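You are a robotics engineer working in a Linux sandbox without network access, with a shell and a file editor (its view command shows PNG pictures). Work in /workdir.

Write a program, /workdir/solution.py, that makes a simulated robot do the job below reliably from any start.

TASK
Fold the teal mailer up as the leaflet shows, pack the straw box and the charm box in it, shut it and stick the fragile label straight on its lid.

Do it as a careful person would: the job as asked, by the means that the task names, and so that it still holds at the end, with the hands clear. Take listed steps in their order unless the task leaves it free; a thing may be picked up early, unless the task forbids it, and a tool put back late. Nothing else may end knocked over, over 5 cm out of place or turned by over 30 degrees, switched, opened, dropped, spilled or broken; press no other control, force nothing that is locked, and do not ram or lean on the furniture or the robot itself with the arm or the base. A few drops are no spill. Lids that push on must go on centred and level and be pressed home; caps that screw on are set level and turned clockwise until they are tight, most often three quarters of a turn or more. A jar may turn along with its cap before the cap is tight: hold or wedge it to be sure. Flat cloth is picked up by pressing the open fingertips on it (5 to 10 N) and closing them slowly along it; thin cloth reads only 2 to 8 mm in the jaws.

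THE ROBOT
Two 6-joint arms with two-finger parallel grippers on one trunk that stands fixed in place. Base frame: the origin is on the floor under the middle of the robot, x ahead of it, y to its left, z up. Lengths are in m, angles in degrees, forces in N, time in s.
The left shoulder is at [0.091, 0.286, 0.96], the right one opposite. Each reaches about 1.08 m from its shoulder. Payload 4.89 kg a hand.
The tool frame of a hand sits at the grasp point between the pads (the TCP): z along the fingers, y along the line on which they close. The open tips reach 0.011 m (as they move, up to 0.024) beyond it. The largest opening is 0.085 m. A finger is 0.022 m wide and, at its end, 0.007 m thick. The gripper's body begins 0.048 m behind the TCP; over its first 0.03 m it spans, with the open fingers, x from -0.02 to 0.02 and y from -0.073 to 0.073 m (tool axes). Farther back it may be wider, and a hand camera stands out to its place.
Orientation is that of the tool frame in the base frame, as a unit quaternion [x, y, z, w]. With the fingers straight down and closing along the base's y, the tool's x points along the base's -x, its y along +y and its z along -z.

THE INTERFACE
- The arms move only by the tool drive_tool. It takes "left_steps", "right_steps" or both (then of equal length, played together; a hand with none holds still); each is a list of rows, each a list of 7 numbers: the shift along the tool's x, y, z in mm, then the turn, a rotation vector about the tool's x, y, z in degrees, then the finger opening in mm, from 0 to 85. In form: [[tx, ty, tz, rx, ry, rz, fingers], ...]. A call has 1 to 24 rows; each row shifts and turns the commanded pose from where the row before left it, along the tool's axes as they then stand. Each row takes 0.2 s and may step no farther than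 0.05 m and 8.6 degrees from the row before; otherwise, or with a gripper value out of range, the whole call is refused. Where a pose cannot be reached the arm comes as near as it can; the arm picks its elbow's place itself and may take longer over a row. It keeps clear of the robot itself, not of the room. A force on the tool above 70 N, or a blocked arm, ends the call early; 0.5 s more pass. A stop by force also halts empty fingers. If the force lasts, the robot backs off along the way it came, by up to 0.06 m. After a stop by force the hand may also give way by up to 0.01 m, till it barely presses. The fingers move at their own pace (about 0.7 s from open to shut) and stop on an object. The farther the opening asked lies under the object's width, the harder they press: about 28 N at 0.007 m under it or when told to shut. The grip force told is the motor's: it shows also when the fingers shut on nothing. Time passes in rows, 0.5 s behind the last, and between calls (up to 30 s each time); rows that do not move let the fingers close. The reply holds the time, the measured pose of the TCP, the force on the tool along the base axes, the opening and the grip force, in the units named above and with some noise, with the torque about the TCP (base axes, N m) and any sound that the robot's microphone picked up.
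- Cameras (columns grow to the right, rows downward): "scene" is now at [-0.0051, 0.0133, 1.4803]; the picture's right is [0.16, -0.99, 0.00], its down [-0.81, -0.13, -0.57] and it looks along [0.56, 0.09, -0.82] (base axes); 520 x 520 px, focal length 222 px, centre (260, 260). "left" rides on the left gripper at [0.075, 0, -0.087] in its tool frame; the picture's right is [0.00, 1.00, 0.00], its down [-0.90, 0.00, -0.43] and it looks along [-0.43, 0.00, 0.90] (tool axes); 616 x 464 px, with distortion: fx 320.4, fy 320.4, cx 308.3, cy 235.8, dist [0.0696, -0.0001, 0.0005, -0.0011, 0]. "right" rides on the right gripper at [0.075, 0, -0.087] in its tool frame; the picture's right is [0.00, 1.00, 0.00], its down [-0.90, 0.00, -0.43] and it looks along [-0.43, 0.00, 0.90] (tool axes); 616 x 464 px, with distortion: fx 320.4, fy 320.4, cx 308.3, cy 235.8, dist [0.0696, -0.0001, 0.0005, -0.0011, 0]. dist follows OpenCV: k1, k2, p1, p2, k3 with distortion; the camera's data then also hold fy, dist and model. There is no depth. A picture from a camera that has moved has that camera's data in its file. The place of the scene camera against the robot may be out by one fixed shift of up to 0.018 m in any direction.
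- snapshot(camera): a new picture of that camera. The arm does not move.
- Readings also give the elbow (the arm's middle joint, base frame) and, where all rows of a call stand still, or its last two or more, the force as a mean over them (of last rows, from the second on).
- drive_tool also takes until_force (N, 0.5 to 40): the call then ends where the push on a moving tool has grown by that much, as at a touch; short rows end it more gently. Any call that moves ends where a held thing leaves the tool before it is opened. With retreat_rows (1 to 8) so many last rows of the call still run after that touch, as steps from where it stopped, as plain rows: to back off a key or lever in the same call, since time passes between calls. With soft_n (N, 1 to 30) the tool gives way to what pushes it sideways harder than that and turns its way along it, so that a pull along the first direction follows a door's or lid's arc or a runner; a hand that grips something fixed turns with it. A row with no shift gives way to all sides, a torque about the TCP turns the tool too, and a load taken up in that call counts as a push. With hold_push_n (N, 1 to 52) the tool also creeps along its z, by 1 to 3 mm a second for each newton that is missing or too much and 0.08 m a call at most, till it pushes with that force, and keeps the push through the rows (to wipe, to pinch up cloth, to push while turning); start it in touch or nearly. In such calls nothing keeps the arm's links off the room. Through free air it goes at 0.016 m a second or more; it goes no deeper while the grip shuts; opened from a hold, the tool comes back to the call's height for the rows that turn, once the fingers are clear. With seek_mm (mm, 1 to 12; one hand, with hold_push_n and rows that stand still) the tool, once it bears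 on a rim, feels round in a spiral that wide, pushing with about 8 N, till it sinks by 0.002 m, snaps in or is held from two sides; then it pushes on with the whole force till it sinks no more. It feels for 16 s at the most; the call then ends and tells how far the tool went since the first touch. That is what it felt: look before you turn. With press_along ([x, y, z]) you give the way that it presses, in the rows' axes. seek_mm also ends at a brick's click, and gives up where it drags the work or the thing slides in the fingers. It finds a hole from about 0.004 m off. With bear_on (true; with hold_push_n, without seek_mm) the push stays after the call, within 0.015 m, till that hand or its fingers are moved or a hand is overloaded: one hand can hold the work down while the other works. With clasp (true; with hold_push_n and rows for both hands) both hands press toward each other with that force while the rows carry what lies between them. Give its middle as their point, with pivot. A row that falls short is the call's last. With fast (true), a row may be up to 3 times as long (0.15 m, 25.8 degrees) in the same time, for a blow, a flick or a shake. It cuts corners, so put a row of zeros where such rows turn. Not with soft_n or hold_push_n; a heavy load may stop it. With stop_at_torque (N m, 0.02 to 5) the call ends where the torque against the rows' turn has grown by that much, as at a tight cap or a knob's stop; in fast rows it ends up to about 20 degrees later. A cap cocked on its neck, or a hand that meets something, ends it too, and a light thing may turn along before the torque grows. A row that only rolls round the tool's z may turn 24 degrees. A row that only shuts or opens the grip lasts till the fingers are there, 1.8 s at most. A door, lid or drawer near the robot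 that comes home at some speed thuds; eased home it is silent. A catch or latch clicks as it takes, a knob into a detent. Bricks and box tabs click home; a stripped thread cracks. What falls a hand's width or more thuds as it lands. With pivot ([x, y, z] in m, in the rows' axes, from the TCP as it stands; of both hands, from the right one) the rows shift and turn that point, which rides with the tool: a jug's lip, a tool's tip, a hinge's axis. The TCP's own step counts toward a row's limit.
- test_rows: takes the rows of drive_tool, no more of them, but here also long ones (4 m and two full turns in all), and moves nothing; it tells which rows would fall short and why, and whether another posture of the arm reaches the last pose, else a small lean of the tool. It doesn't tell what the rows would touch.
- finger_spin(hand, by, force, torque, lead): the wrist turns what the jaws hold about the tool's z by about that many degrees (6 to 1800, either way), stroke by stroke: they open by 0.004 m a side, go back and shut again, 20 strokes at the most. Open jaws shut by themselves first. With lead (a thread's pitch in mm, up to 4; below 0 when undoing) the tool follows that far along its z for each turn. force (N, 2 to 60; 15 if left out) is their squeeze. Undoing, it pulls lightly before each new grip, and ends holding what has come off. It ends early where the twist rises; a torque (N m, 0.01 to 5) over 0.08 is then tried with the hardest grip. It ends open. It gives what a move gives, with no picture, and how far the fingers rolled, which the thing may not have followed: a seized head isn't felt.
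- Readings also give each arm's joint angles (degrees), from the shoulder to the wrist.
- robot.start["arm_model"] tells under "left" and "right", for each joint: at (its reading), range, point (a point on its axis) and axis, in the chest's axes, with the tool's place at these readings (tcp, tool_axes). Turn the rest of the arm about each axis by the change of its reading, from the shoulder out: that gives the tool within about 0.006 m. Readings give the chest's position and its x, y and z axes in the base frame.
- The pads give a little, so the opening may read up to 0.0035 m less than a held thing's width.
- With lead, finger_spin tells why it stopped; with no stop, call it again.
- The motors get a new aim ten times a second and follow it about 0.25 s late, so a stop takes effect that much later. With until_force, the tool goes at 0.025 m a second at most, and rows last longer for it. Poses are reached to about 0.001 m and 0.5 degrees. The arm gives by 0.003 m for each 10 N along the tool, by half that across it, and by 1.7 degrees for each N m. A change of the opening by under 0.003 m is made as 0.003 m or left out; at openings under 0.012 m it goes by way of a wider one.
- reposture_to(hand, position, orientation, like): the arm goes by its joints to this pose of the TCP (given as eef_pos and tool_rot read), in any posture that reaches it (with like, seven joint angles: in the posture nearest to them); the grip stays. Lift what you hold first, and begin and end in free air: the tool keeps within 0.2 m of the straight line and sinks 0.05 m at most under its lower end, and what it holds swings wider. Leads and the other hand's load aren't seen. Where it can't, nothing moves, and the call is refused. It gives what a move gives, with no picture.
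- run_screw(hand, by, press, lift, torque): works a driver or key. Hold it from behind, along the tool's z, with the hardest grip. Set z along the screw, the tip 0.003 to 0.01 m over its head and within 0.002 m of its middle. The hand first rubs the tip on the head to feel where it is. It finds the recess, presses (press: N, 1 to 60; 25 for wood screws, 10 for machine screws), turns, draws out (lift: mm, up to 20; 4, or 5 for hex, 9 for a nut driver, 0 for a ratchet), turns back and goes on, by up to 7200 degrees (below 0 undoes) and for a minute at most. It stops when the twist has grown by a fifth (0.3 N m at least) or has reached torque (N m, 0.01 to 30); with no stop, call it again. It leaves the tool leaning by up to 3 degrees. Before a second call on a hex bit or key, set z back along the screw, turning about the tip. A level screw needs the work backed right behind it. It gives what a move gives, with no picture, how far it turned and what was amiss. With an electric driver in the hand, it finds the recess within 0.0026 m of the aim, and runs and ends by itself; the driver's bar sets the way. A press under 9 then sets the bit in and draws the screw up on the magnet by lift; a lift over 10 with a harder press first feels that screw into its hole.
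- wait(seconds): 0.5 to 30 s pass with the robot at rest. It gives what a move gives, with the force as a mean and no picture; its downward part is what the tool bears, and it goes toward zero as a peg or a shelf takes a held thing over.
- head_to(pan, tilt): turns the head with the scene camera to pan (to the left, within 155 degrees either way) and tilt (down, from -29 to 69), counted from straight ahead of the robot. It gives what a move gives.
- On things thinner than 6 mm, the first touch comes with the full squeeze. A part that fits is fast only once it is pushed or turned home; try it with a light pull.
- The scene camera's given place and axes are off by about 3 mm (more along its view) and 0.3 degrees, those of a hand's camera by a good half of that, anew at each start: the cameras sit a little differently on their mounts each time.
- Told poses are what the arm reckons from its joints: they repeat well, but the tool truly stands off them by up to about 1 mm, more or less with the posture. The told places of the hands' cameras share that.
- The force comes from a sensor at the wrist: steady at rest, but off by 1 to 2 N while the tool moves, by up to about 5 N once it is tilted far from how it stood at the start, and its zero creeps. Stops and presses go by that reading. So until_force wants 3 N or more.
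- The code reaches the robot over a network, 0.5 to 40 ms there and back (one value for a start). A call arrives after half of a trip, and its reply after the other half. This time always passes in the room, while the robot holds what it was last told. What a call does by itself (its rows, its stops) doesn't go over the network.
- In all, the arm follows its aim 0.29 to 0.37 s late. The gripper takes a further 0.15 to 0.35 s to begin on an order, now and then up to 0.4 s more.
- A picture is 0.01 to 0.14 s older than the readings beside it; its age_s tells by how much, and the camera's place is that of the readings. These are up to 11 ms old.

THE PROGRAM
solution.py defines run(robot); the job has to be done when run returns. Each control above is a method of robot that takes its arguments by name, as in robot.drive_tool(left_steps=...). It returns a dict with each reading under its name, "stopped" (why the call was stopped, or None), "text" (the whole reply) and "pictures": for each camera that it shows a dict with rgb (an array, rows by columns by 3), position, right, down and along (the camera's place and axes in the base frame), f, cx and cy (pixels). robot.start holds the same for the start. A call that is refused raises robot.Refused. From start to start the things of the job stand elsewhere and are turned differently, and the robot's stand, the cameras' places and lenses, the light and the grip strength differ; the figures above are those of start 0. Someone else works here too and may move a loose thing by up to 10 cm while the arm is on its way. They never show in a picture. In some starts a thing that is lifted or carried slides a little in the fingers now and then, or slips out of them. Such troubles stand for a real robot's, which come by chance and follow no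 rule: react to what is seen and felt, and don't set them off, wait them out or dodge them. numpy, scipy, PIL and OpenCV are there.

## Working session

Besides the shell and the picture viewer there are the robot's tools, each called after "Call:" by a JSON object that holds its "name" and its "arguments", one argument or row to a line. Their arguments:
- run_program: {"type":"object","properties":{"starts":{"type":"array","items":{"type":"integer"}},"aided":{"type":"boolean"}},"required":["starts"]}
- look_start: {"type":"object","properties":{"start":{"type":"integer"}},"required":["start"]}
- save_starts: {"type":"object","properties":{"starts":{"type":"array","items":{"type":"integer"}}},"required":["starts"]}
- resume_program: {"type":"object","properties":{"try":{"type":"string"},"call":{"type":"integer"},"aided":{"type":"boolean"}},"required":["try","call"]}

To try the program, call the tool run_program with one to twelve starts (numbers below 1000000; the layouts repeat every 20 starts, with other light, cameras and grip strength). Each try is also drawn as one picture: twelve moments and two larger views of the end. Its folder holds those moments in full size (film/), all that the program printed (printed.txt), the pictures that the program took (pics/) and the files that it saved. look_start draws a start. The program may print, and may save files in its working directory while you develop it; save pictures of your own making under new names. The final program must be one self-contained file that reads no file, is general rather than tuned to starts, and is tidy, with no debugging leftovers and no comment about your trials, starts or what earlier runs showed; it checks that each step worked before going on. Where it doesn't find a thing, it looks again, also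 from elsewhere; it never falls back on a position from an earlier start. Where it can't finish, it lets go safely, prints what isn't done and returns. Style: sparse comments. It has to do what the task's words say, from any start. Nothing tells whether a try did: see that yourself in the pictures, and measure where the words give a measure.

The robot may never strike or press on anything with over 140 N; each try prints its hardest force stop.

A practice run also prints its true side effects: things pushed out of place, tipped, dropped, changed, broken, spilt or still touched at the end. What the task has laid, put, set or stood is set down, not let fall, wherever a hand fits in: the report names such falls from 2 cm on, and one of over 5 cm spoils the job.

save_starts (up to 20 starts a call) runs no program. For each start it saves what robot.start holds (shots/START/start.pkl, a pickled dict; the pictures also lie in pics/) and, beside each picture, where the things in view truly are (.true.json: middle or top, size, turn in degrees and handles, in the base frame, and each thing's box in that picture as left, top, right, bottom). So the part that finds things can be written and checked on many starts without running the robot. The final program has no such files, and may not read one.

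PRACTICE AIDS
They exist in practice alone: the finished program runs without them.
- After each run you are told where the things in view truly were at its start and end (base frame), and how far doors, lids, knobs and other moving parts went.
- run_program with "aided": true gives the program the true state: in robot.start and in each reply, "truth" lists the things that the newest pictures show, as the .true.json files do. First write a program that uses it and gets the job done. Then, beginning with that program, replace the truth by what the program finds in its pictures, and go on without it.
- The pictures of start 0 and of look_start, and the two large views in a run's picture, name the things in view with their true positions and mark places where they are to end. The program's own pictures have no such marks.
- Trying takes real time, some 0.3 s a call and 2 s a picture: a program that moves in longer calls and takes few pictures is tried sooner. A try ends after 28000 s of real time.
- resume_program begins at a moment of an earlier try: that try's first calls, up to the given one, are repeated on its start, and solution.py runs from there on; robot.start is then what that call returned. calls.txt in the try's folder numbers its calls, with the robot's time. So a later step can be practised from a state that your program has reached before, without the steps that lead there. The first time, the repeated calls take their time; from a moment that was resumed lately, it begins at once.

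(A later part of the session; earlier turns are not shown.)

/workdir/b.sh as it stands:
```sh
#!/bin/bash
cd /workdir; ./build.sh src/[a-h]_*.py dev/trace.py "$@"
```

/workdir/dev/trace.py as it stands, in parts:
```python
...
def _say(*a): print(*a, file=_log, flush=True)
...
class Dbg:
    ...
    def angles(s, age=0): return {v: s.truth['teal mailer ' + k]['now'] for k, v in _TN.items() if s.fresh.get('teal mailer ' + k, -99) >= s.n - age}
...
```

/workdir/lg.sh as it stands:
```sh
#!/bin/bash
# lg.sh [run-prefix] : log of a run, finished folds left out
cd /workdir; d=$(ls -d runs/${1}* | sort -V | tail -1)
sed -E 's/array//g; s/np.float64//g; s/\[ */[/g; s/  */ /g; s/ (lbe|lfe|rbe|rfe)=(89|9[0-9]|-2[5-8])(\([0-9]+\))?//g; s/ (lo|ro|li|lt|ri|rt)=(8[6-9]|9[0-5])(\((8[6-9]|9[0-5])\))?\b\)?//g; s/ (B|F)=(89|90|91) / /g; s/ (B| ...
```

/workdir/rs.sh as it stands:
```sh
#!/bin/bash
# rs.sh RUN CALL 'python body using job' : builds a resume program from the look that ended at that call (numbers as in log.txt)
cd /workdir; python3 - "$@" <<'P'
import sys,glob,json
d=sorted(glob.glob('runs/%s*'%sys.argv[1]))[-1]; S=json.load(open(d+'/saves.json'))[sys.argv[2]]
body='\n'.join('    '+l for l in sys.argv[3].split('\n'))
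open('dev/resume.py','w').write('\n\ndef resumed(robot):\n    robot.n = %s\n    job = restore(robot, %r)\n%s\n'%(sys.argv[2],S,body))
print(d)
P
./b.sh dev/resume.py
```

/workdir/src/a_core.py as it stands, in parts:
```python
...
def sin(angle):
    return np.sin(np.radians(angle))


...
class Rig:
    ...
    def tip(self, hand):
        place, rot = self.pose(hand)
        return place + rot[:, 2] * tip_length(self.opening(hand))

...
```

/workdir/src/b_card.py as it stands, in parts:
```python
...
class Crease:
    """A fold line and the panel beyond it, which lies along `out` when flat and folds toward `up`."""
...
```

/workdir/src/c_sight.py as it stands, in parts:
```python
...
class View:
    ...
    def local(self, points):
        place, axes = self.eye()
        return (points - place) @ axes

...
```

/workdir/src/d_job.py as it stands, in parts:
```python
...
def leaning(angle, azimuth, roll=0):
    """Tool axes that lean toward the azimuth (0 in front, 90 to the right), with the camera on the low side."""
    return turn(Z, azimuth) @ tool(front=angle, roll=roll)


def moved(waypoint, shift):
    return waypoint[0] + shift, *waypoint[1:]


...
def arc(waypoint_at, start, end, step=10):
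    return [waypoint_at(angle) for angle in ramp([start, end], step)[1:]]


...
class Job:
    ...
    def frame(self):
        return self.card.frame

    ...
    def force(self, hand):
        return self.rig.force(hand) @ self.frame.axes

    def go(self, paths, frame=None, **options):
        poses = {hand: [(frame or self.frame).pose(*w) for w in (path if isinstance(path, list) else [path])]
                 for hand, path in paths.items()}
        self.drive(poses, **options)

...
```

```bash
cd /workdir && ./lg.sh 074_start33 | sed -n '1,/^#36 /p' | cut -c1-200; ./lg.sh 074_start33 | sed -n '/^#212/,/^#250/p' | cut -c1-170; grep -n "" runs/074_start33/calls.txt | sed -n 8,16p | cut -c1-200
```

```text
#1 survey:724 | l[-230 40 240][0 0 0] w0 r[250 40 240][0 0 0] w0 | [22 -6 1] -69 t0 
#5 slide:794 | l[-186 -90 110][0 0 0] w0 r[187 90 110][0 0 0] w0 | [3 -1 1] 
#6 slide:794 | l[-186 -89 60][0 0 0] w0 r[186 90 60][0 0 0] w0 | [3 -1 1] 
#9 LOOK slide:796 moved [2.3 -0.3] 0.8 err [1 -1 1] -1 t0 sup ['165/167', '50/52', '56/58'] 0.6s | B=2(-0)
#10 slide:799 | l[-186 -90 5][0 0 0] w0 r[186 90 6][0 0 0] w0 | [1 -1 1] -1 t0 
#11 slide:807 | l[-186 -90 0][0 0 1] w0 r[186 89 0][0 0 0] w0 | [1 -1 1] -1 t0 
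#12 slide:807 | l[-186 -90 0][1 -1 4] w0 r[186 89 0][0 0 3] w0 | [1 -1 1] -1 t0 
#13 slide:811 | l[-178 -81 0][-2 -2 5] w0 r[177 81 -1][1 2 3] w0 | [1 -1 1] -1 t0 
 >> 14 stopped in row 13 (right hand): the force on the tool passed its limit at 70 N (the readings are from after the stop); the commanded pose is now the measured on
#14 slide:815 STOPPED | l[-81 -174 0][0 0 0] w0 r[165 127 0][0 -1 0] w0 | [43 -21 2] 25 t0 
#14 TROUBLE Failed('stopped in row 13 (right hand): the force on the tool passed its limit at 70 N (the readings are from after the stop); the commanded pose is now the measured one') ['slide', 'drive
#15 withdraw:690 | l[-83 -174 50][0 0 0] w0 r[165 127 0][0 -1 0] w0 | [43 -21 2] 25 t0 
#16 withdraw:691 | l[-82 -174 201][0 0 0] w0 r[165 127 0][0 0 0] w0 | [43 -21 2] 25 t0 
#17 withdraw:690 | l[-82 -174 201][0 0 0] w0 r[165 127 50][0 -1 0] w0 | [43 -21 2] 25 t0 
#18 withdraw:691 | l[-83 -174 201][0 0 0] w0 r[166 127 200][0 0 0] w0 | [43 -21 2] 25 t0 
#19 withdraw:693 | l[-207 -53 200][0 0 0] w0 r[166 127 200][0 0 0] w0 | [43 -21 2] 25 t0 
#20 withdraw:693 | l[-207 -54 200][0 0 0] w0 r[206 -55 200][-1 2 0] w0 | [43 -21 2] 25 t0 
#23 LOOK bring_to_edge:1363 moved [39.6 -21.3] 25.7 err [4 -1 2] sup ['126/192', '185/188', '178/186'] 1.3s | B=2(0) lw=2(0) L=-2
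#24 slide:794 | l[-187 -87 110][0 0 0] w0 r[186 89 110][0 0 0] w0 | [4 -1 2] 
#25 slide:794 | l[-187 -87 60][0 0 0] w0 r[186 89 60][0 0 0] w0 | [4 -1 2] 
#28 LOOK slide:796 moved [2.4 -0.5] 0.7 err [1 -1 2] -1 t0 sup ['178/182', '46/51', '56/57'] 0.5s | B=2(0)
#29 slide:799 | l[-187 -87 6][0 0 1] w0 r[186 90 6][0 0 0] w0 | [1 -1 2] -1 t0 
#30 slide:807 | l[-187 -87 0][0 0 1] w0 r[186 90 0][0 -1 0] w0 | [1 -1 2] -1 t0 
#31 slide:807 | l[-187 -87 0][1 0 4] w0 r[186 90 0][0 0 3] w0 | [1 -1 2] -1 t0 
#32 slide:811 | l[-179 -78 0][-1 0 2] w0 r[177 81 0][1 1 3] w0 | [1 -1 2] -1 t0 
#33 slide:815 | l[-43 -180 0][-4 1 7] w0 r[115 173 0][3 -1 4] w0 | [36 -4 1] 40 t0 
#34 slide:816 | l[-43 -187 110][0 0 0] w0 r[115 179 110][0 -1 0] w0 | [36 -4 2] 40 t0 
#35 park:624 | l[-204 -53 199][1 0 0] w0 r[205 -56 200][-1 0 2] w0 | [6 -5 2] -2 t0 
#38 LOOK bring_to_edge:1363 moved [2.7 -5.1] -1.8 err [3 0 2] sup ['248/251', '177/184', '179/182'] 0.6s | lfe=2(0) rw=2(0)
#42 calibrate:831 | l[-149 42 170][0 0 0] w0 r[149 39 170][0 0 0] w0 | [3 0 2] 
#45 calibrate:831 | l[-149 22 169][0 0 0] w0 r[150 20 170][0 0 0] w0 | [3 0 2] 
#48 calibrate:831 | l[-189 -38 169][0 0 1] w0 r[190 -40 170][-1 0 0] w0 | [3 0 2] 
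#51 park:624 | l[-204 -53 200][1 0 0] w0 r[205 -55 200][0 0 2] w0 | [3 0 2] 
#52 break_back:863 | l[-24 99 120][0 0 0] w35 r[30 -148 102][2 2 -1] w0 | [1 -1 2] 
#53 hold:658 | l[26 100 13][1 0 0] w35 r[31 -148 102][3 2 -1] w0 | [1 -1 2] 
#54 hold:663 | l[26 100 7][-5 -4 17] w36 r[30 -149 102][2 2 -1] w0 | [1 0 2] 
#55 hold:665 | l[26 100 8][-1 0 22] w36 r[30 -149 102][3 2 -1] w0 | [1 0 2] 
#56 break_back:865 | l[26 99 8][-1 -1 22] w36 r[31 -149 -18][2 2 0] w0 | [1 0 2] 
#57 break_back:866 | l[26 100 8][0 0 22] w37 r[30 -36 159][1 0 -2] w0 | [1 33 59] 0 t60 B=59 F=5
#58 wait | l[26 100 8][-1 -1 22] w37 r[30 -36 159][1 0 -2] w0 | [1 33 59] 0 t60 B=59 F=5
#59 break_back:868 | l[26 99 8][0 -1 21] w37 r[205 -55 200][-1 0 2] w0 | [1 7 31] 0 t26 B=26 lo=2 ro=2
#60 let_go:678 | l[26 100 148][0 0 0] w40 r[205 -55 200][-1 1 2] w0 | [1 7 31] 0 t26 B=26
#61 park:624 | l[-204 -53 200][0 0 0] w0 r[205 -55 200][-1 0 2] w0 | [1 7 31] 0 t26 
#62 hold_floor:877 | l[-204 -53 200][0 0 0] w0 r[75 -47 160][2 2 0] w20 | [1 7 31] 0 t26 B=26
#63 hold:658 | l[-204 -53 200][0 0 0] w0 r[74 -47 16][2 2 1] w20 | [1 -1 1] B=25
#64 hold:663 | l[-204 -53 200][0 0 0] w0 r[74 -46 10][5 -2 15] w20 | [1 -1 1] B=25
#65 hold:665 | l[-204 -53 200][1 0 0] w0 r[74 -46 10][2 1 20] w20 | [1 -1 1] B=25
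#68 LOOK fold_to:1358 moved [0.2 0.3] 0.0 err [1 -1 1] sup ['205/209', '143/150', '53/57'] 1.1s | B=27(25) L=-2 ro=2
#69 raise_back:891 | l[-219 172 200][0 0 0] w0 r[74 -46 10][2 1 20] w20 | [1 -1 1] B=25
#70 raise_back:892 | l[-81 296 39][-4 3 2] w0 r[74 -47 10][3 0 21] w20 | [1 -1 1] B=23
#71 raise_back:893 | l[-74 -65 167][0 1 1] w0 r[74 -46 10][3 1 20] w20 | [2 0 2] -1 t0 B=125 L=8 T=2
#72 wait | l[-74 -65 167][0 0 1] w0 r[74 -46 10][3 2 20] w20 | [1 0 1] -1 t0 B=126 L=8 T=2
#73 raise_back:895 | l[-204 -53 200][0 0 0] w0 r[74 -46 10][2 2 20] w20 | [1 0 1] -1 t0 B=67
#74 let_go:678 | l[-204 -53 200][0 0 0] w0 r[75 -47 151][2 2 1] w25 | [1 0 1] -1 t0 B=66
#75 park:624 | l[-204 -53 200][1 0 0] w0 r[205 -55 200][0 0 2] w0 | [1 0 1] -1 t0 
#78 LOOK fold_to:1358 moved [0.5 0.9] -0.7 err [0 -1 1] sup ['253/255', '129/133', '132/137'] 1.3s | B=67 rw=2(0)
#79 fold_front:904 | l[-18 2 140][0 0 0] w0 r[28 -148 122][2 2 -1] w0 | [0 -1 1] B=66
#80 hold:658 | l[11 30 13][1 0 0] w0 r[28 -149 122][2 2 -1] w0 | [0 -1 1] B=66
#81 hold:663 | l[12 31 8][-6 -5 21] w0 r[28 -149 122][2 2 -1] w0 | [1 -1 1] B=66
#82 hold:665 | l[12 31 8][-1 1 25] w0 r[28 -149 122][2 2 -1] w0 | [1 -1 1] B=66
#83 fold_front:906 | l[12 31 8][-1 1 25] w0 r[28 -149 -18][2 2 -1] w0 | [1 -1 1] B=66
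#84 fold_front:907 | l[12 31 8][-1 2 25] w0 r[61 -49 36][0 -2 2] w0 | [1 0 1] B=66 F=127
#85 fold_front:908 | l[12 31 8][0 2 25] w0 r[61 -40 29][2 -4 6] w0 | [1 0 1] 1 t0 B=66 F=139 lfe=-8 rfe=-8
#86 wait | l[12 31 8][0 2 25] w0 r[61 -40 29][3 -3 5] w0 | [1 0 1] 1 t0 B=66 F=140 lfe=-10 rfe=-10
#87 fold_front:910 | l[12 31 8][-1 1 26] w0 r[205 -55 201][0 0 1] w0 | [1 0 1] 1 t0 B=66 F=82
#88 let_go:678 | l[11 30 149][1 0 0] w0 r[205 -55 200][0 0 2] w0 | [1 -1 1] 1 t0 B=66 F=82
#89 park:624 | l[-203 -52 200][0 0 0] w0 r[204 -55 200][-1 0 2] w0 | [1 -1 1] 1 t0 
#92 LOOK fold_to:1358 moved [0.4 0.6] 0.1 err [1 -1 1] 1 t0 sup ['288/293', '110/112', '115/117'] 2.9s | B=67 F=82
#93 fold_back:925 | l[-238 206 230][0 0 0] w0 r[221 -10 150][-1 0 0] w70 | [1 -1 1] 1 t0 F=82
#94 hold:658 | l[-239 206 231][0 0 0] w0 r[219 0 9][0 0 1] w70 | [1 -1 1] 1 t0 B=66 F=82
#95 hold:663 | l[-239 205 231][0 0 0] w0 r[219 1 3][1 -2 22] w74 | [1 -1 2] 1 t0 B=66 F=82
#96 hold:665 | l[-239 205 231][0 -1 0] w0 r[219 1 3][1 -3 28] w76 | [1 -1 2] 1 t0 B=66 F=82
#97 fold_back:927 | l[-75 206 179][0 0 0] w0 r[219 1 3][0 -3 28] w76 | [1 -1 2] 1 t0 
#99 fold_back:928 | l[2 43 48][0 1 3] w0 r[219 1 3][0 -3 28] w76 | [1 1 1] B=129 F=82
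#100 fold_back:929 | l[2 28 36][0 13 28] w0 r[219 1 3][0 -3 28] w76 | [1 -1 1] 1 t0 B=145 F=82 lbe=-14 rbe=-14
#101 wait | l[2 22 26][1 3 11] w0 r[219 1 3][0 -3 28] w76 | [1 -1 1] 1 t0 B=156 F=79 lbe=-57 rbe=-57
#103 fold_back:932 | l[-203 -53 200][0 0 0] w0 r[219 1 3][0 -3 28] w76 | [1 -1 2] 1 t0 B=92
#104 let_go:678 | l[-203 -52 200][0 0 0] w0 r[219 0 144][0 0 0] w75 | [1 -1 1] 1 t0 L=2
#105 park:624 | l[-203 -52 200][0 0 0] w0 r[204 -55 200][-1 0 2] w0 | [1 -1 1] 1 t0 
#108 LOOK fold_to:1358 moved [-0.2 -1. ] 0.3 err [1 0 1] sup ['288/299', '116/120', '119/123'] 2.1s | B=94 F=80 L=-2(2)(-26)
#109 pinch:670 | l[-43 -72 47][0 1 0] w44 r[204 -55 200][0 0 2] w0 | [1 0 1] B=92 F=79 L=2
#110 pinch:671 | l[-43 -70 37][0 0 0] w44 r[204 -55 200][0 0 2] w0 | [1 0 1] B=92 F=79 L=2
#111 pinch:673 | l[-43 -70 36][-1 -1 8] w3 r[204 -55 200][0 0 2] w0 | [1 3 1] F=80
#112 hold_front:950 | l[-43 -63 36][0 -2 8] w3 r[204 -55 200][-1 0 2] w0 | [1 3 1]
#113 fold_ear:967 | l[-43 -63 36][0 -2 8] w3 r[144 -98 31][0 0 0] w0 | [1 3 1]
#114 fold_ear:974 | l[-43 -63 36][0 -1 8] w3 r[61 -39 32][0 1 0] w0 | [0 5 2] rfe=169
#115 wait | l[-43 -63 36][0 0 7] w3 r[61 -39 32][0 1 0] w0 | [0 4 1] rfe=169
#116 fold_ear:977 | l[-43 -63 36][0 -1 7] w3 r[204 -1 201][-1 0 2] w0 | [0 4 1]
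#119 LOOK fold_to:1358 moved [0.1 4. ] 0.3 err [0 0 1] sup ['207/212', '0/0', '120/124'] 2.0s | B=92(90)
#120 fold_ear:972 | l[-43 -66 36][1 0 7] w3 r[120 125 18][-1 0 4] w0 | [0 0 1]
#121 fold_ear:974 | l[-43 -67 36][0 -1 7] w3 r[55 43 16][2 1 -1] w0 | [1 0 1] B=85 rbe=166
#122 wait | l[-44 -67 36][0 -1 7] w3 r[55 43 16][2 1 -1] w0 | [1 0 1] B=84 rbe=166
#123 fold_ear:977 | l[-43 -67 36][0 0 7] w3 r[204 0 200][-1 -1 2] w0 | [1 0 1] B=84
#126 LOOK fold_to:1358 moved [0.2 0.2] -0.3 err [0 -1 1] sup ['214/217', '0/0', '118/120'] 1.6s | B=85
#127 let_go:678 | l[-44 -68 151][0 0 0] w36 r[204 1 200][-1 0 2] w0 | [-1 -1 1] B=84 F=82
#128 park:624 | l[-203 -52 200][0 0 0] w0 r[204 -55 200][0 0 2] w0 | [-1 -1 1]
#131 LOOK hold_front:943 moved [-0.6 -0.5] 0.1 err [0 0 1] sup ['293/299', '117/119', '114/117'] 1.0s | B=85 F=83
#132 pinch:670 | l[-202 -51 200][1 0 0] w0 r[45 -73 47][-1 -1 3] w44 | [0 0 1] B=84 F=82
#133 pinch:671 | l[-202 -52 200][1 0 0] w0 r[45 -72 37][0 0 3] w44 | [0 0 1] B=84 F=82
#134 pinch:673 | l[-202 -52 200][0 0 0] w0 r[44 -72 37][0 -2 13] w3 | [0 -1 1] B=84 F=82
#135 hold_front:950 | l[-202 -52 200][1 0 0] w0 r[45 -67 38][-1 -2 13] w3 | [0 -1 1] B=84
#136 fold_ear:967 | l[-142 -94 32][0 0 1] w0 r[45 -67 38][-1 -2 14] w3 | [0 0 1] B=84
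#137 fold_ear:974 | l[-60 -35 32][0 1 0] w0 r[45 -66 38][-1 -1 12] w3 | [1 0 1] B=84 lfe=160
#138 wait | l[-60 -35 32][0 1 1] w0 r[44 -66 37][-1 -1 12] w3 | [0 0 1] B=84 lfe=160
#139 fold_ear:977 | l[-203 3 200][1 0 0] w0 r[44 -66 37][-1 -1 12] w3 | [0 0 1] B=84
#142 LOOK fold_to:1358 moved [-0.4 0.3] -0.2 err [0 0 1] sup ['212/215', '122/124', '28/30'] 2.0s | B=85 rfe=104(99)
#143 fold_ear:972 | l[-120 128 19][0 0 0] w0 r[45 -66 37][-1 -1 12] w3 | [0 0 1] B=84
#144 fold_ear:974 | l[-54 47 16][0 0 1] w0 r[45 -67 37][-1 -1 12] w3 | [0 0 1] B=85 lbe=171
#145 wait | l[-54 47 16][0 0 1] w0 r[45 -67 37][-1 -1 12] w3 | [0 0 1] B=85 lbe=171
#146 fold_ear:977 | l[-203 2 201][1 0 0] w0 r[45 -67 37][-1 -1 12] w3 | [0 0 1] B=85
#149 LOOK fold_to:1358 moved [-0.5 -0.4] 0.2 err [1 0 1] sup ['210/214', '118/119', '26/27'] 1.7s | B=85 lbe=100(171) lw=2 rfe=104(99)
#150 pry:1032 | l[-259 -50 4][1 1 1] w0 r[45 -67 37][-2 -1 12] w3 | [1 0 1] B=85
#151 pry:1034 | l[-259 -50 0][0 0 1] w0 r[45 -67 37][-1 0 11] w3 | [1 0 1] B=85
#152 pry:1037 | l[-252 -50 0][-17 1 4] w0 r[49 -66 37][11 -1 10] w3 | [5 0 2] B=84
#153 pry:1044 | l[-221 -49 48][0 0 0] w0 r[46 -66 37][2 0 10] w3 | [2 0 1] B=84 lbe=100
#154 wait | l[-221 -50 48][0 0 1] w0 r[46 -67 37][1 0 10] w3 | [2 0 1] B=84 lbe=100
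#155 pry:1046 | l[-203 -53 200][0 0 0] w0 r[46 -67 37][1 0 10] w3 | [2 0 1] B=84
#158 LOOK fold_to:1358 moved [1. 0.2] -0.0 err [1 0 1] sup ['209/214', '100/114', '26/27'] 1.2s | B=85 lbe=100 lw=2 rfe=104(99)
#159 pry:1032 | l[-259 -49 4][0 1 1] w0 r[45 -67 37][1 -1 10] w3 | [1 0 1] B=84
#160 pry:1034 | l[-259 -50 0][0 0 3] w0 r[45 -67 37][1 -1 10] w3 | [1 0 1] B=84
#161 pry:1037 | l[-252 -50 0][-18 1 4] w0 r[48 -67 37][12 -1 9] w3 | [4 -1 1] B=84
#162 pry:1044 | l[-220 -50 49][0 1 0] w0 r[44 -67 37][1 0 10] w3 | [1 -1 1] B=84 lbe=100
#163 wait | l[-220 -50 49][0 1 0] w0 r[44 -67 37][1 -1 10] w3 | [1 -1 1] B=84 lbe=100
#164 pry:1046 | l[-203 -53 201][0 0 0] w0 r[44 -67 36][1 0 9] w3 | [1 -1 1] B=84
#167 LOOK fold_to:1358 moved [0.4 -0.1] 0.1 err [1 -1 1] sup ['209/214', '99/113', '16/18'] 1.3s | B=85 lbe=100 lw=2 rfe=104(99)
#168 pry:1032 | l[-259 -50 4][0 1 1] w0 r[44 -67 36][0 0 10] w3 | [1 -1 1] B=84
#169 pry:1034 | l[-259 -50 0][0 1 2] w0 r[44 -67 36][0 0 8] w3 | [1 -1 1] B=84
#170 pry:1037 | l[-252 -50 0][-19 1 4] w0 r[48 -67 36][13 -1 9] w3 | [5 -1 1] B=84
#171 pry:1044 | l[-224 -50 52][-10 -2 11] w0 r[48 -67 36][13 -1 9] w3 | [6 -1 2] B=84 lbe=100 li=46 lt=8
#172 wait | l[-223 -50 52][-9 -2 11] w0 r[48 -67 36][13 -1 9] w3 | [6 -1 2] B=84 lbe=100 li=49 lt=6
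#173 pry:1046 | l[-203 -53 201][0 0 0] w0 r[44 -67 36][1 0 9] w3 | [1 -1 1] B=84
#176 LOOK fold_to:1358 moved [0.6 -0.1] -0.1 err [0 -1 1] sup ['209/213', '99/113', '15/17'] 1.2s | B=84 li=25(49) lt=0(6) rfe=104(99)
#177 roll_side:1076 | l[-247 -39 35][0 0 1] w0 r[43 -66 36][-1 0 8] w3 | [0 -1 1] B=84 li=24
#178 roll_side:1077 | l[-233 -39 6][0 0 0] w0 r[43 -66 36][0 0 8] w3 | [0 -1 1] B=84 lbe=100 li=25 lo=2
#179 roll_side:1080 | l[-78 -2 108][-1 1 2] w0 r[43 -66 36][0 0 8] w3 | [0 0 1] lbe=100 li=41 lt=9
#180 roll_side:1080 | l[-100 -3 86][-2 0 1] w0 r[44 -66 36][1 0 8] w3 | [1 0 1] lbe=100 li=28 lt=4
#181 roll_side:1081 | l[-109 -3 74][0 0 3] w31 r[44 -66 36][0 0 8] w3 | [1 0 1] B=84 lbe=100 li=33 lt=6
#182 roll_side:1084 | l[-98 -2 64][-3 -1 6] w29 r[44 -66 36][1 0 8] w3 | [1 0 1] B=84 lbe=100 li=48 lt=35
#183 roll_side:1084 | l[-97 -3 58][1 -2 9] w23 r[44 -66 36][1 0 7] w3 | [1 0 1] B=84 lbe=100 li=50 lt=65
#184 roll_side:1084 | l[-90 -3 47][-1 0 4] w40 r[44 -66 36][1 0 8] w3 | [1 0 1] B=84 li=44 lt=70
#185 roll_side:1084 | l[-84 -2 33][0 1 3] w55 r[44 -66 36][0 0 8] w3 | [1 0 1] B=84 li=46 lt=72
#186 roll_side:1084 | l[-95 -2 24][-2 0 0] w26 r[45 -67 36][3 -1 9] w3 | [2 0 1] B=84 li=69
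#187 roll_side:1085 | l[-96 -2 24][-2 0 1] w30 r[44 -67 36][0 0 8] w3 | [1 0 1] B=85 li=67
#188 roll_side:1086 | l[-103 -2 26][0 -1 1] w16 r[43 -66 36][-3 0 9] w3 | [0 0 2] B=85 li=101 lt=72
#189 roll_side:1087 | l[-104 -2 26][-3 1 4] w9 r[44 -67 36][0 0 8] w3 | [1 0 1] B=85 li=111 lt=69
#190 roll_side:1090 | l[-104 -2 26][1 1 0] w14 r[44 -67 36][-1 -1 9] w3 | [1 0 1] B=85 li=110 lt=69
#191 seat_side:1097 | l[-103 32 21][0 0 1] w14 r[44 -67 36][0 0 7] w3 | [1 0 1] B=85 li=110 lt=69
 >> 192 stopped in row 1 (left hand): the held thing left the tool; the commanded pose is now the measured one
#193 seat_side:1098 | l[-105 31 21][1 3 1] w10 r[44 -67 36][-1 -4 11] w3 | [0 -1 1] B=85 li=108 lt=72
#193 seat_side:1098 | l[-105 31 21][1 3 1] w10 r[44 -67 36][-1 -4 11] w3 | [0 -1 1] B=85 li=108 lt=72
 >> 194 heard: click, click
#194 seat_side:1099 | l[-105 29 12][0 0 6] w10 r[44 -66 36][-1 -4 11] w3 | [0 -1 1] B=88
#195 seat_side:1102 | l[-204 -56 200][0 1 0] w0 r[44 -66 36][-1 -3 11] w3 | [0 0 1] B=88
#196 let_go:678 | l[-204 -56 200][0 0 0] w0 r[45 -66 151][-1 0 2] w36 | [1 0 1] B=88
#197 park:624 | l[-204 -56 200][0 0 0] w0 r[205 -54 200][0 0 2] w0 | [1 0 1]
#200 LOOK fold_sides:1411 moved [1.2 0.5] -0.0 err [0 0 1] sup ['272/282', '50/61', '108/117'] 0.5s | F=90(86)(93) ro=2
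#201 pinch:670 | l[-105 0 80][0 0 1] w26 r[204 -55 200][0 0 2] w0 | [0 0 1] B=88
#202 pinch:671 | l[-105 0 38][0 0 1] w26 r[204 -55 200][0 0 2] w0 | [0 0 1] B=88
#203 pinch:673 | l[-105 0 37][0 -1 10] w10 r[204 -55 200][0 0 2] w0 | [1 0 1] B=88
#204 pry:1032 | l[-105 0 37][0 -2 10] w10 r[262 1 4][0 0 0] w0 | [1 0 1] B=88
#205 pry:1034 | l[-105 0 37][-1 -2 11] w10 r[262 0 0][0 -1 1] w0 | [1 0 1] B=88
#206 pry:1037 | l[-107 1 37][-6 0 9] w10 r[252 0 0][11 0 2] w0 | [-2 1 1] B=88
#207 pry:1043 | l[-108 1 37][-9 -1 12] w10 r[251 0 0][15 0 2] w0 | [-3 0 1] B=88
#208 pry:1044 | l[-109 1 37][-11 0 9] w10 r[224 1 51][10 -1 10] w0 | [-4 0 1] B=88 ri=48 rt=8
#209 wait | l[-109 1 37][-10 0 9] w10 r[224 1 51][10 -1 10] w0 | [-4 0 1] B=88 ri=50 rt=6
#210 pry:1046 | l[-106 1 37][-2 1 8] w10 r[205 -55 200][0 0 1] w0 | [-1 1 1] B=88
#213 LOOK fold_to:1358 moved [-2.1 1.2] 0.0 err [1 -1 1] sup ['206/211', '19/20', '109/113'] 0.8s | F=90(87)(94) ri=23(50) ro=2(-0) rt=0(6)
#214 roll_side:1076 | l[-103 0 37][-2 -1 10] w10 r[250 -42 36][0 0 4] w0 | [2 -1 1] B=88 ri=25
#215 roll_side:1077 | l[-103 0 37][-2 0 8] w10 r[236 -42 6][0 0 4] w0 | [2 -1 1] B=88 ri=25
#216 roll_side:1080 | l[-103 0 37][-1 0 9] w10 r[80 -4 108][-1 -1 5] w0 | [2 -1 1] ri=41 rt=9
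#217 roll_side:1080 | l[-103 0 36][-1 0 8] w10 r[103 -4 86][1 0 4] w0 | [2 -1 2] B=88 ri=28 rt=4
#218 roll_side:1081 | l[-103 0 36][-2 0 10] w10 r[111 -5 75][-1 -1 6] w31 | [2 -1 1] B=88 ri=34 rt=6
#219 roll_side:1084 | l[-103 0 36][-1 1 9] w10 r[100 -5 64][2 -1 9] w29 | [2 -1 1] B=88 ri=49 rt=32
#220 roll_side:1084 | l[-103 0 36][-1 0 9] w10 r[100 -4 57][0 0 8] w23 | [2 -1 1] B=88 ri=64 rt=57
#221 roll_side:1084 | l[-103 0 36][-2 0 10] w10 r[93 -4 46][0 0 7] w41 | [2 -1 1] ri=57 rt=59
#222 roll_side:1084 | l[-103 0 36][-1 1 7] w10 r[86 -4 34][1 0 5] w56 | [2 -1 1] ri=58 rt=60
 >> 223 stopped in row 6 (right hand): the held thing left the tool; the commanded pose is now the measured one
#224 roll_side:1084 | l[-104 0 36][-3 1 7] w10 r[97 -6 24][3 -1 1] w27 | [1 -1 2] ri=79 rt=78
#224 roll_side:1084 | l[-104 0 36][-3 1 7] w10 r[97 -6 24][3 -1 1] w27 | [1 -1 2] ri=79 rt=78
#225 roll_side:1085 | l[-104 0 36][-3 1 8] w10 r[99 -5 24][3 0 -1] w27 | [1 -2 1] ri=81 rt=79
#226 roll_side:1086 | l[-103 0 36][-1 1 7] w10 r[105 -5 26][-1 -1 -1] w16 | [2 -2 2] ri=103 rt=70
#227 roll_side:1087 | l[-104 0 36][-2 1 6] w10 r[106 -4 25][4 -1 3] w9 | [1 -1 1] ri=112 rt=68
#228 roll_side:1090 | l[-103 0 36][-1 1 6] w10 r[104 -5 24][-1 0 0] w14 | [2 -2 1] ri=106 rt=68
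#229 seat_side:1097 | l[-103 0 36][0 1 9] w10 r[105 30 21][1 1 -1] w16 | [2 0 1] 1 t0 B=88 ri=105 rt=69
#230 seat_side:1098 | l[-103 0 36][-1 1 7] w10 r[106 29 21][4 1 -1] w11 | [2 0 1] 1 t0 B=88 ri=109 rt=69
#231 seat_side:1099 | l[-103 0 36][-1 1 7] w10 r[106 29 14][3 0 7] w11 | [2 0 1] 1 t0 B=88 ri=109 rt=70
#232 seat_side:1097 | l[-103 0 36][0 2 5] w10 r[105 29 20][1 1 -2] w14 | [2 -1 1] B=88 ri=107 rt=68
#233 seat_side:1098 | l[-103 0 36][-1 0 9] w10 r[106 30 20][4 2 -2] w10 | [2 -1 1] B=88 ri=110 rt=69
#234 seat_side:1099 | l[-104 0 36][-1 1 8] w10 r[106 29 14][6 -1 7] w10 | [2 -1 1] B=88 ri=110 rt=69
#235 seat_side:1097 | l[-103 0 36][-1 0 7] w10 r[105 30 20][1 2 -3] w14 | [2 -1 2] B=88 ri=108 rt=68
#236 seat_side:1098 | l[-103 0 36][-1 1 7] w10 r[106 30 20][4 2 -2] w10 | [2 -1 2] 0 t1 B=88 ri=110 rt=69
 >> 237 stopped in row 10 (right hand): the held thing left the tool; the commanded pose is now the measured one
#238 seat_side:1099 | l[-104 0 36][-3 5 8] w10 r[105 31 14][4 2 10] w11 | [1 0 1] B=88 ri=109 rt=70
#238 seat_side:1099 | l[-104 0 36][-3 5 8] w10 r[105 31 14][4 2 10] w11 | [1 0 1] B=88 ri=109 rt=70
#239 seat_side:1097 | l[-102 -1 36][-2 1 8] w10 r[106 31 20][4 2 -1] w13 | [3 -2 2] B=88 ri=108 rt=68
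#240 seat_side:1098 | l[-103 -1 36][-3 1 8] w10 r[107 30 20][6 2 -1] w10 | [2 -2 2] B=88 ri=111 rt=69
 >> 241 heard: click, click
 >> 241 stopped in row 7 (right hand): the held thing left the tool; the commanded pose is now the measured one
 >> 242 stopped in row 4 (right hand): the held thing left the tool; the commanded pose is now the measured one
 >> 243 stopped in row 3 (right hand): the held thing left the tool; the commanded pose is now the measured one
#244 seat_side:1099 | l[-103 -1 36][-1 1 4] w10 r[106 30 12][5 2 6] w10 | [2 -1 1]
#244 seat_side:1099 | l[-103 -1 36][-1 1 4] w10 r[106 30 12][5 2 6] w10 | [2 -1 1]
#244 seat_side:1099 | l[-103 -1 36][-1 1 4] w10 r[106 30 12][5 2 6] w10 | [2 -1 1]
#244 seat_side:1099 | l[-103 -1 36][-1 1 4] w10 r[106 30 12][5 2 6] w10 | [2 -1 1]
#245 seat_side:1102 | l[-102 0 36][0 -2 7] w10 r[205 -55 200][0 0 2] w0 | [3 -1 1]
#246 let_go:678 | l[-103 -1 150][1 1 0] w26 r[205 -55 200][-1 0 2] w0 | [3 -1 1]
#247 park:624 | l[-205 -54 200][0 1 0] w0 r[205 -55 200][-1 0 2] w0 | [3 -1 1]
#250 LOOK fold_sides:1411 moved [0.9 -0.9] 0.5 err [2 0 1] sup ['267/277', '49/59', '59/66'] 0.9s | lw=2(86)(93)
#251 hover:1198 | l[-376 35 80][0 1 1] w73 r[204 -56 200][0 0 2] w0 | [2 0 1]
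#252 SPOT straw box (([-376.1, 35.7, 0. ]), -10.4) true (([-376.3, 34.9, 9.1]), -10.3, 0)
#253 move_box:1259 | l[-376 36 29][0 1 1] w73 r[204 -56 200][0 0 2] w0 | [2 0 1]
#254 move_box:1260 | l[-376 37 8][0 1 1] w73 r[204 -56 200][0 0 2] w0 | [2 0 1]
#255 carry:1245 | l[-376 36 7][0 1 0] w45 r[204 -56 200][0 0 2] w0 | [2 0 1]
#256 carry:1245 | l[1 -9 85][0 0 0] w45 r[204 -56 200][-1 0 2] w0 | [2 0 1]
#257 carry:1245 | l[0 -6 11][0 1 1] w45 r[204 -56 200][-1 0 2] w0 | [2 0 1]
#258 lower:1255 | l[0 -6 12][0 0 1] w53 r[204 -56 200][-1 0 2] w0 | [2 -1 1]
#259 lower:1256 | l[0 -11 110][0 0 0] w53 r[204 -56 200][-1 0 2] w0 | [2 -1 1]
#260 peek:1281 | l[20 -25 190][0 0 1] w0 r[204 -56 200][0 0 2] w0 | [2 -1 1]
#263 LOOK peek:1282 moved [-1.5 0.7] -0.0 err [3 -1 1] sup ['222/232', '35/36', '62/69'] 0.9s | F=90(86)(93)
#264 nudge:1273 | l[0 -38 81][0 1 1] w45 r[206 -56 200][-1 0 2] w0 | [3 -1 1]
#265 nudge:1274 | l[0 -44 11][0 0 1] w45 r[206 -56 200][-1 0 3] w0 | [3 -1 1]
#266 nudge:1275 | l[0 4 12][0 0 1] w45 r[206 -56 200][-1 0 2] w0 | [3 0 1]
#267 nudge:1276 | l[0 -19 130][0 0 0] w45 r[206 -57 200][0 0 2] w0 | [3 0 1]
#268 peek:1281 | l[20 -24 191][0 1 0] w0 r[206 -57 200][0 0 3] w0 | [3 0 1]
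#271 LOOK peek:1282 moved [0.1 0.8] -0.0 err [3 -1 1] sup ['220/232', '36/37', '64/69'] 0.6s | F=90(86)(93)
#272 hover:1198 | l[-328 145 80][0 1 0] w85 r[206 -57 200][0 0 2] w0 | [3 -1 1]
#273 SPOT charm box (([-328.2, 145.8, 0. ]), 17.1) true (([-327.4, 144.5, 10.1]), 16.8, 0)
#274 move_box:1259 | l[-328 146 30][0 1 1] w85 r[206 -57 200][-1 0 2] w0 | [3 -1 1]
#275 move_box:1260 | l[-328 147 8][0 1 0] w85 r[206 -57 200][0 0 2] w0 | [3 -1 1]
#276 carry:1245 | l[-328 147 7][0 1 0] w69 r[206 -57 200][0 0 3] w0 | [3 -1 1]
#277 carry:1245 | l[0 -19 85][0 1 0] w69 r[206 -57 200][0 0 2] w0 | [3 -1 1]
#278 carry:1245 | l[0 -17 9][0 0 1] w69 r[206 -57 200][0 0 2] w0 | [3 -1 1]
#279 lower:1255 | l[0 -17 12][0 1 1] w78 r[206 -57 200][0 0 2] w0 | [3 -1 1]
#280 lower:1256 | l[0 -21 110][0 0 0] w78 r[206 -57 200][0 0 2] w0 | [3 -1 1]
#281 peek:1281 | l[21 -24 189][0 1 0] w0 r[206 -57 200][0 0 2] w0 | [3 -1 1]
#284 LOOK peek:1282 moved [-0.1 0.3] -0.0 err [3 -1 1] sup ['220/232', '35/36', '62/69'] 0.7s | F=90(86)(93)
#285 park:624 | l[-205 -54 229][0 0 0] w0 r[205 -55 230][0 0 2] w0 | [3 -1 1]
#288 LOOK pack_boxes:1419 moved [1.9 -1.8] 0.1 err [2 0 1] sup ['264/277', '49/69', '55/74'] 0.9s | lw=2(86)(93)
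#289 pinch:670 | l[-58 69 262][0 1 0] w45 r[204 -53 230][-1 0 2] w0 | [2 0 1]
#290 pinch:671 | l[-40 68 222][0 1 0] w45 r[203 -53 230][-1 0 2] w0 | [2 0 1]
#291 pinch:673 | l[-40 69 221][0 0 8] w3 r[204 -54 230][0 0 2] w0 | [2 0 2]
#292 fold_wing:1117 | l[-40 69 221][1 1 8] w3 r[138 95 140][-1 0 4] w0 | [2 0 2]
#293 fold_wing:1118 | l[-40 69 221][-1 1 8] w3 r[53 45 140][0 -2 3] w0 | [1 -2 2] rw=168
#294 wait | l[-40 69 221][-1 1 8] w3 r[53 45 140][0 -1 4] w0 | [1 -2 2] rw=169
#295 fold_wing:1120 | l[-40 69 221][-1 0 8] w3 r[205 -55 260][0 0 2] w0 | [1 -2 2] rw=100
#296 let_go:678 | l[-200 0 289][0 0 0] w45 r[205 -55 259][0 0 2] w0 | [1 -2 1] rw=100
#297 park:624 | l[-204 -54 259][0 1 1] w0 r[205 -55 259][0 0 2] w0 | [1 -2 1] rw=100
#300 LOOK fold_to:1358 moved [1. -1.1] -1.2 err [0 -1 1] 1 t0 sup ['258/270', '57/78', '67/72'] 2.1s | F=90(86)(93) rw=105(100)
#301 pinch:670 | l[-204 -57 259][0 1 0] w0 r[59 70 262][-1 -1 4] w45 | [0 -1 1] 1 t0 rw=100
#302 pinch:671 | l[-204 -57 259][0 0 0] w0 r[40 70 221][-1 -1 4] w45 | [0 -1 1] 1 t0 rw=100
#303 pinch:673 | l[-204 -58 259][0 1 1] w0 r[40 70 221][-1 -1 12] w3 | [-1 -1 2] rw=100
#304 fold_wing:1117 | l[-137 96 139][0 0 1] w0 r[40 70 221][-1 0 12] w3 | [-1 -1 2] rw=100
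#305 fold_wing:1118 | l[-53 46 139][-1 -1 0] w0 r[40 70 221][0 0 11] w3 | [0 -2 2] 1 t0 lw=169 rw=100
#306 wait | l[-52 46 139][-1 -1 0] w0 r[40 70 221][0 0 11] w3 | [0 -2 2] 1 t0 lw=169 rw=100
#307 fold_wing:1120 | l[-205 -54 259][0 1 0] w0 r[41 70 221][0 -1 11] w3 | [0 -2 2] 1 t0 lw=100 rw=100
#308 let_go:678 | l[-205 -54 259][0 1 0] w0 r[200 0 290][-1 0 3] w45 | [0 -2 1] lw=100 rw=100
#309 park:624 | l[-205 -54 259][0 1 0] w0 r[205 -55 260][0 0 3] w0 | [0 -2 1] lw=100 rw=100
#312 LOOK fold_to:1358 moved [-0.8 -1.7] -0.1 err [0 0 1] sup ['269/279', '62/65', '62/82'] 1.8s | lw=98(100)(86)(93) rw=104(100)
#313 fold_tuck:1141 | l[-204 -53 259][0 1 0] w0 r[0 72 257][0 0 -1] w0 | [0 0 1] lw=100 rw=100
#314 fold_tuck:1143 | l[-204 -53 259][0 1 0] w0 r[1 39 252][2 -1 15] w0 | [0 0 1] lw=100 L=7 rw=100
#315 fold_tuck:1144 | l[-204 -53 259][0 1 0] w0 r[0 18 177][1 -2 5] w0 | [-1 0 5] 0 t3 lw=100 L=2 rw=100 T=115
#316 wait | l[-204 -53 259][0 1 0] w0 r[0 18 177][1 -2 4] w0 | [-1 1 5] 0 t3 lw=100 L=2 rw=100 T=115
#317 fold_tuck:1146 | l[-204 -53 259][0 0 0] w0 r[205 -55 330][0 0 2] w0 | [-1 1 1] lw=100 rw=100 T=67
#318 park:624 | l[-205 -54 329][0 0 0] w0 r[205 -55 330][-1 0 2] w0 | [-1 1 1] lw=100 rw=100 T=67
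#321 LOOK fold_to:1358 moved [-0.9 0.5] 0.4 err [0 1 1] sup ['301/320', '93/105', '94/120'] 1.7s | lw=99(86)(93) rw=100 T=66
#322 shut:1155 | l[-88 80 21][0 0 1] w0 r[206 -57 330][0 0 2] w0 | [0 1 1] 1 t0 lw=100 T=67
#323 shut:1176 | l[-88 80 21][0 0 1] w0 r[-70 46 231][0 0 0] w50 | [0 0 1] 1 t0 lw=100 rw=99 T=67
#324 shut:1177 | l[-88 80 21][0 0 1] w0 r[-70 44 188][0 -1 2] w50 | [0 0 1] 1 t0 lw=100 rw=99 T=100
#325 shut:1178 | l[-88 80 21][0 0 1] w0 r[-70 -38 93][1 0 3] w50 | [0 0 1] 1 t0 lw=100 L=68 rw=99 T=102
#326 shut:1181 | l[-88 80 21][0 1 1] w0 r[-70 -43 66][1 -2 10] w50 | [0 0 1] 1 t0 lw=100 L=90 rw=99 T=89
#327 wait | l[-88 80 21][0 0 1] w0 r[-70 -43 65][1 -2 9] w50 | [0 0 1] 1 t0 lw=100 L=91 rw=99 T=89
#328 shut:1185 | l[-88 80 21][0 0 1] w0 r[-69 -26 116][0 0 0] w50 | [0 0 1] 1 t0 lw=100 L=91 rw=99 T=89
#329 let_go:678 | l[-200 70 148][0 0 1] w0 r[-70 -27 116][0 0 0] w50 | [0 0 1] 1 t0 lw=100 L=91 rw=99 T=89
#330 park:624 | l[-205 -54 199][0 0 0] w0 r[205 -54 200][0 0 2] w0 | [0 0 1] 1 t0 lw=100 L=91 rw=99
#333 LOOK shut_lid:1433 moved [-0.5 -0.6] 0.2 err [1 0 1] sup ['267/277', '48/60', '45/61'] 0.8s | lw=99 L=90(86)(93) rw=100 T=89
#334 hover:1198 | l[-205 -53 199][0 1 0] w0 r[366 159 205][0 0 0] w0 | lw=100 L=91 rw=99 T=89
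#335 SPOT label (([368.5, 135.8, 75. ]), 10.9) true (([368.4, 135. , 75.1]), 11.4, 0)
#336 peel:1318 | l[-204 -53 199][0 0 0] w0 r[433 111 100][-3 -1 5] w46 | lw=100 L=91 T=89
#337 peel:1319 | l[-205 -53 199][0 1 0] w0 r[403 106 83][-3 0 6] w46 | lw=100 L=91 T=89
#338 peel:1320 | l[-204 -53 199][0 1 0] w0 r[403 106 83][-2 -2 7] w0 | lw=100 L=91 T=89
#339 peel:1321 | l[-204 -53 199][0 1 0] w0 r[402 105 107][-3 -1 5] w0 | lw=100 L=91 T=89
#340 peel:1322 | l[-205 -53 199][0 1 0] w0 r[404 96 163][-3 0 5] w0 | lw=100 L=91 T=89
#341 lay:1333 | l[-70 11 199][0 0 0] w0 r[33 -35 142][-2 1 5] w0 | lw=100 L=91 T=89
#343 lay:1335 | l[-70 11 199][0 1 0] w0 r[47 -35 74][-2 0 5] w0 | lw=100 L=91 rw=99 T=89
#345 lay:1336 | l[8 1 70][0 -2 12] w0 r[47 -35 74][-2 2 4] w0 | lw=100 L=91 rw=99 T=88
#346 lay:1337 | l[8 1 70][0 -1 12] w0 r[205 -55 200][0 0 2] w0 | lw=100 L=91 rw=99 T=88
#347 lay:1338 | l[8 1 95][0 0 0] w0 r[205 -55 200][0 -1 2] w0 | lw=100 L=91 rw=99 T=88
#348 rub_down:1348 | l[20 1 69][0 1 1] w0 r[205 -55 200][0 0 2] w0 | lw=100 L=91 rw=99 T=88
#349 rub_down:1350 | l[20 1 66][-2 -1 10] w0 r[205 -55 200][0 0 2] w0 | lw=100 L=91 rw=99 T=88
#352 rub_down:1353 | l[-10 -30 79][0 0 0] w0 r[205 -55 200][0 1 2] w0 | lw=100 L=92 rw=99 T=88
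#353 rub_down:1354 | l[50 0 189][0 0 0] w0 r[205 -55 200][0 1 2] w0 | lw=100 L=92 rw=99 T=88
#355 park:624 | l[-205 -55 200][0 0 0] w0 r[205 -55 200][-1 0 2] w0 | L=92 rw=99 T=88
#358 LOOK label_lid:1445 moved [0.4 0.5] 0.0 err sup ['266/276', '46/58', '44/62'] 0.9s | lw=99 L=90(86)(93) rw=100 T=89
mounts [([8.3, 7.3, 3.8, -0.1, 0.1, 0. ]), ([0.5, 1.8, 0.3, -0. , -0.1, 0.1]), ([-0.4, -2.6, -1.6, 0. , -0.1, 0.1])]
8:8 9.5 s snapshot
9:9 9.7 s snapshot
10:10 11.3 s drive_tool
11:11 12.2 s drive_tool
12:12 13.1 s drive_tool
13:13 14.4 s drive_tool
14:14 17.6 s drive_tool
15:15 19.1 s drive_tool
16:16 21.2 s drive_tool
```

```bash
cd /workdir && cat > /tmp/body.py <<'P'
hand, g, y = "left", -1, -53
axes, crease = leaning(0, g * 90), Crease((g * 177, y, 0), g * X, 66.5, 61)
def trial(level, force, step, tilt=0):
    axes = leaning(tilt, g * 90)
    def at(angle, bite):
        return crease.base + (crease.reach - bite) * crease.axes(angle)[0] + 11 * crease.out + (level + 11 * abs(sin(tilt))) * Z, axes, 0
    beside = at(0, -7)
    job.go({hand: [moved(beside, up * Z) for up in (20, 5)]})
    zero = job.force(hand)
    job.go({hand: beside}); fz = (job.force(hand) - zero)[2]
    bite = 6
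    job.go({hand: [at(0, b) for b in (-3, 0, 3, bite)]})
    for _ in range(4):
        push = (job.force(hand) - zero) @ crease.out
        if push > force - 1: break
        bite += min(4, (force - push) / 1.8)
        job.go({hand: at(0, bite)})
    out = []
    for a, b in ((0, 4), (4, 8), (8, 12)):
        job.go({hand: arc(lambda a: at(a, bite), a, b, step)})
        A = robot.angles(); f = job.force(hand) - zero
        lift = 63.5 * sin(A["left inner"] + A["left top"] + A["left outer"]) + 6.7 * sin(A["left top"] + A["left outer"]) + 65 * sin(A["left outer"])
        out.append("tip %.1f card %.1f f %.0f %.1f" % (job.frame.local(job.rig.tip(hand))[2], lift, -f[0], f[2]))
    _say("TRIAL", level, force, step, tilt, "fz %.1f" % fz, " | ".join(out))
    job.go({hand: [at(12, -10), at(12, -10), moved(at(0, -10), 20 * Z)]})
for args in ((-1, 15, 2.7), (-2.5, 15, 2.7), (-1, 22, 2.7), (-2.5, 22, 2.7), (-1, 15, 4), (-1, 15, 1), (-1, 15, 2.7, -4), (-1, 15, 2.7, 3), (-1, 10, 2.7), (-1, 15, 2.7)):
    trial(*args)
P
./rs.sh 074_start33 149 "$(cat /tmp/body.py)"
```

```text
runs/074_start33
```

Call:
{"name": "resume_program", "arguments": {
  "try": "074_start33",
  "call": 149,
  "aided": true
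}}

```text
start 33: the program ran to its end; ended at 387 s after 76 calls; force stops 1, the hardest at 70 N; side effects: order box front is still touched; picture: runs/075_start33/film.png
truly, at the start (base frame, m): teal mailer middle [0.644, -0.022, 0.741], turned -159.0 degrees; straw box middle [0.623, 0.331, 0.749], turned -102.0 degrees; teal mailer inside top [0.646, -0.026, 0.743], turned -159.0 degrees; charm box middle [0.733, 0.28, 0.75], turned -75.0 degrees; fragile label middle [0.693, -0.417, 0.815], turned -81.0 degrees; teal mailer right back ear middle [0.552, -0.161, 0.741], turned to 0.0 degrees (shut 90.0, open 0.0); teal mailer right lid wing middle [0.6, -0.25, 0.741], turned to 0.0 degrees (shut 90.0, open 0.0); teal mailer right inner wall middle [0.446, -0.097, 0.741], turned to -0.0 degrees (shut 90.0, open 0.0); teal mailer right wall top middle [0.479, -0.085, 0.741], turned to -0.0 degrees (shut 90.0, open 0.0); teal mailer right outer wall middle [0.512, -0.072, 0.741], turned to -0.0 degrees (shut 90.0, open 0.0); teal mailer lid middle [0.713, -0.206, 0.741], turned to 0.0 degrees (shut 90.0, open 0.0); teal mailer back wall middle [0.679, -0.115, 0.741], turned to -0.0 degrees (shut 90.0, open 0.0); teal mailer front wall middle [0.61, 0.07, 0.741], turned to 0.0 degrees (shut 90.0, open 0.0); teal mailer left front ear middle [0.736, 0.117, 0.741], turned to -0.0 degrees (shut 90.0, open 0.0); label feeder middle [0.73, -0.411, 0.777], turned -81.0 degrees; teal mailer tuck flap middle [0.746, -0.294, 0.741], turned to -0.0 degrees (shut 90.0, open 0.0)
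truly, at the end (base frame, m): teal mailer middle [0.575, -0.045, 0.741], turned -92.0 degrees; straw box middle [0.623, 0.331, 0.749], turned -102.0 degrees; teal mailer inside top [0.579, -0.045, 0.743], turned -92.0 degrees; charm box middle [0.733, 0.28, 0.75], turned -75.0 degrees; fragile label middle [0.693, -0.417, 0.815], turned -81.0 degrees; teal mailer front wall middle [0.509, -0.043, 0.774], turned to 90.7 degrees (shut 90.0, open 0.0); teal mailer right front ear middle [0.535, -0.144, 0.772], turned to 98.6 degrees (shut 90.0, open 0.0); teal mailer left inner wall middle [0.581, 0.167, 0.743], turned to 0.8 degrees (shut 90.0, open 0.0); teal mailer left wall top middle [0.58, 0.132, 0.742], turned to 0.7 degrees (shut 90.0, open 0.0); teal mailer right back ear middle [0.613, -0.147, 0.776], turned to 97.0 degrees (shut 90.0, open 0.0); teal mailer right outer wall middle [0.571, -0.186, 0.742], turned to 0.1 degrees (shut 90.0, open 0.0); teal mailer left outer wall middle [0.579, 0.096, 0.742], turned to 0.2 degrees (shut 90.0, open 0.0); teal mailer back wall middle [0.646, -0.047, 0.774], turned to 82.7 degrees (shut 90.0, open 0.0); teal mailer right wall top middle [0.57, -0.222, 0.742], turned to -0.3 degrees (shut 90.0, open 0.0); teal mailer left front ear middle [0.542, 0.059, 0.772], turned to 93.3 degrees (shut 90.0, open 0.0); teal mailer lid middle [0.657, -0.047, 0.871], turned to 0.7 degrees (shut 90.0, open 0.0)
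truly, parts that move: teal mailer right back ear turns from 90 (shut) to 0 (open) degrees: 0 at the start, -57 to 165.9 on the way, 97 at the end; teal mailer right lid wing turns from 90 (shut) to 0 (open) degrees: 0 at the start, 0 to 0.1 on the way, 0.1 at the end; teal mailer right inner wall turns from 90 (shut) to 0 (open) degrees: -0 at the start, -0 to 0.3 on the way, 0.2 at the end; teal mailer right wall top turns from 90 (shut) to 0 (open) degrees: -0 at the start, -0.3 to -0 on the way, -0.3 at the end; teal mailer right outer wall turns from 90 (shut) to 0 (open) degrees: -0 at the start, -0 to 1.7 on the way, 0.1 at the end; teal mailer lid turns from 90 (shut) to 0 (open) degrees: 0 at the start, -0.9 to 8.5 on the way, 0.7 at the end; teal mailer back wall turns from 90 (shut) to 0 (open) degrees: -0 at the start, -0 to 156 on the way, 82.7 at the end; teal mailer front wall turns from 90 (shut) to 0 (open) degrees: 0 at the start, 0 to 139.7 on the way, 90.7 at the end
```

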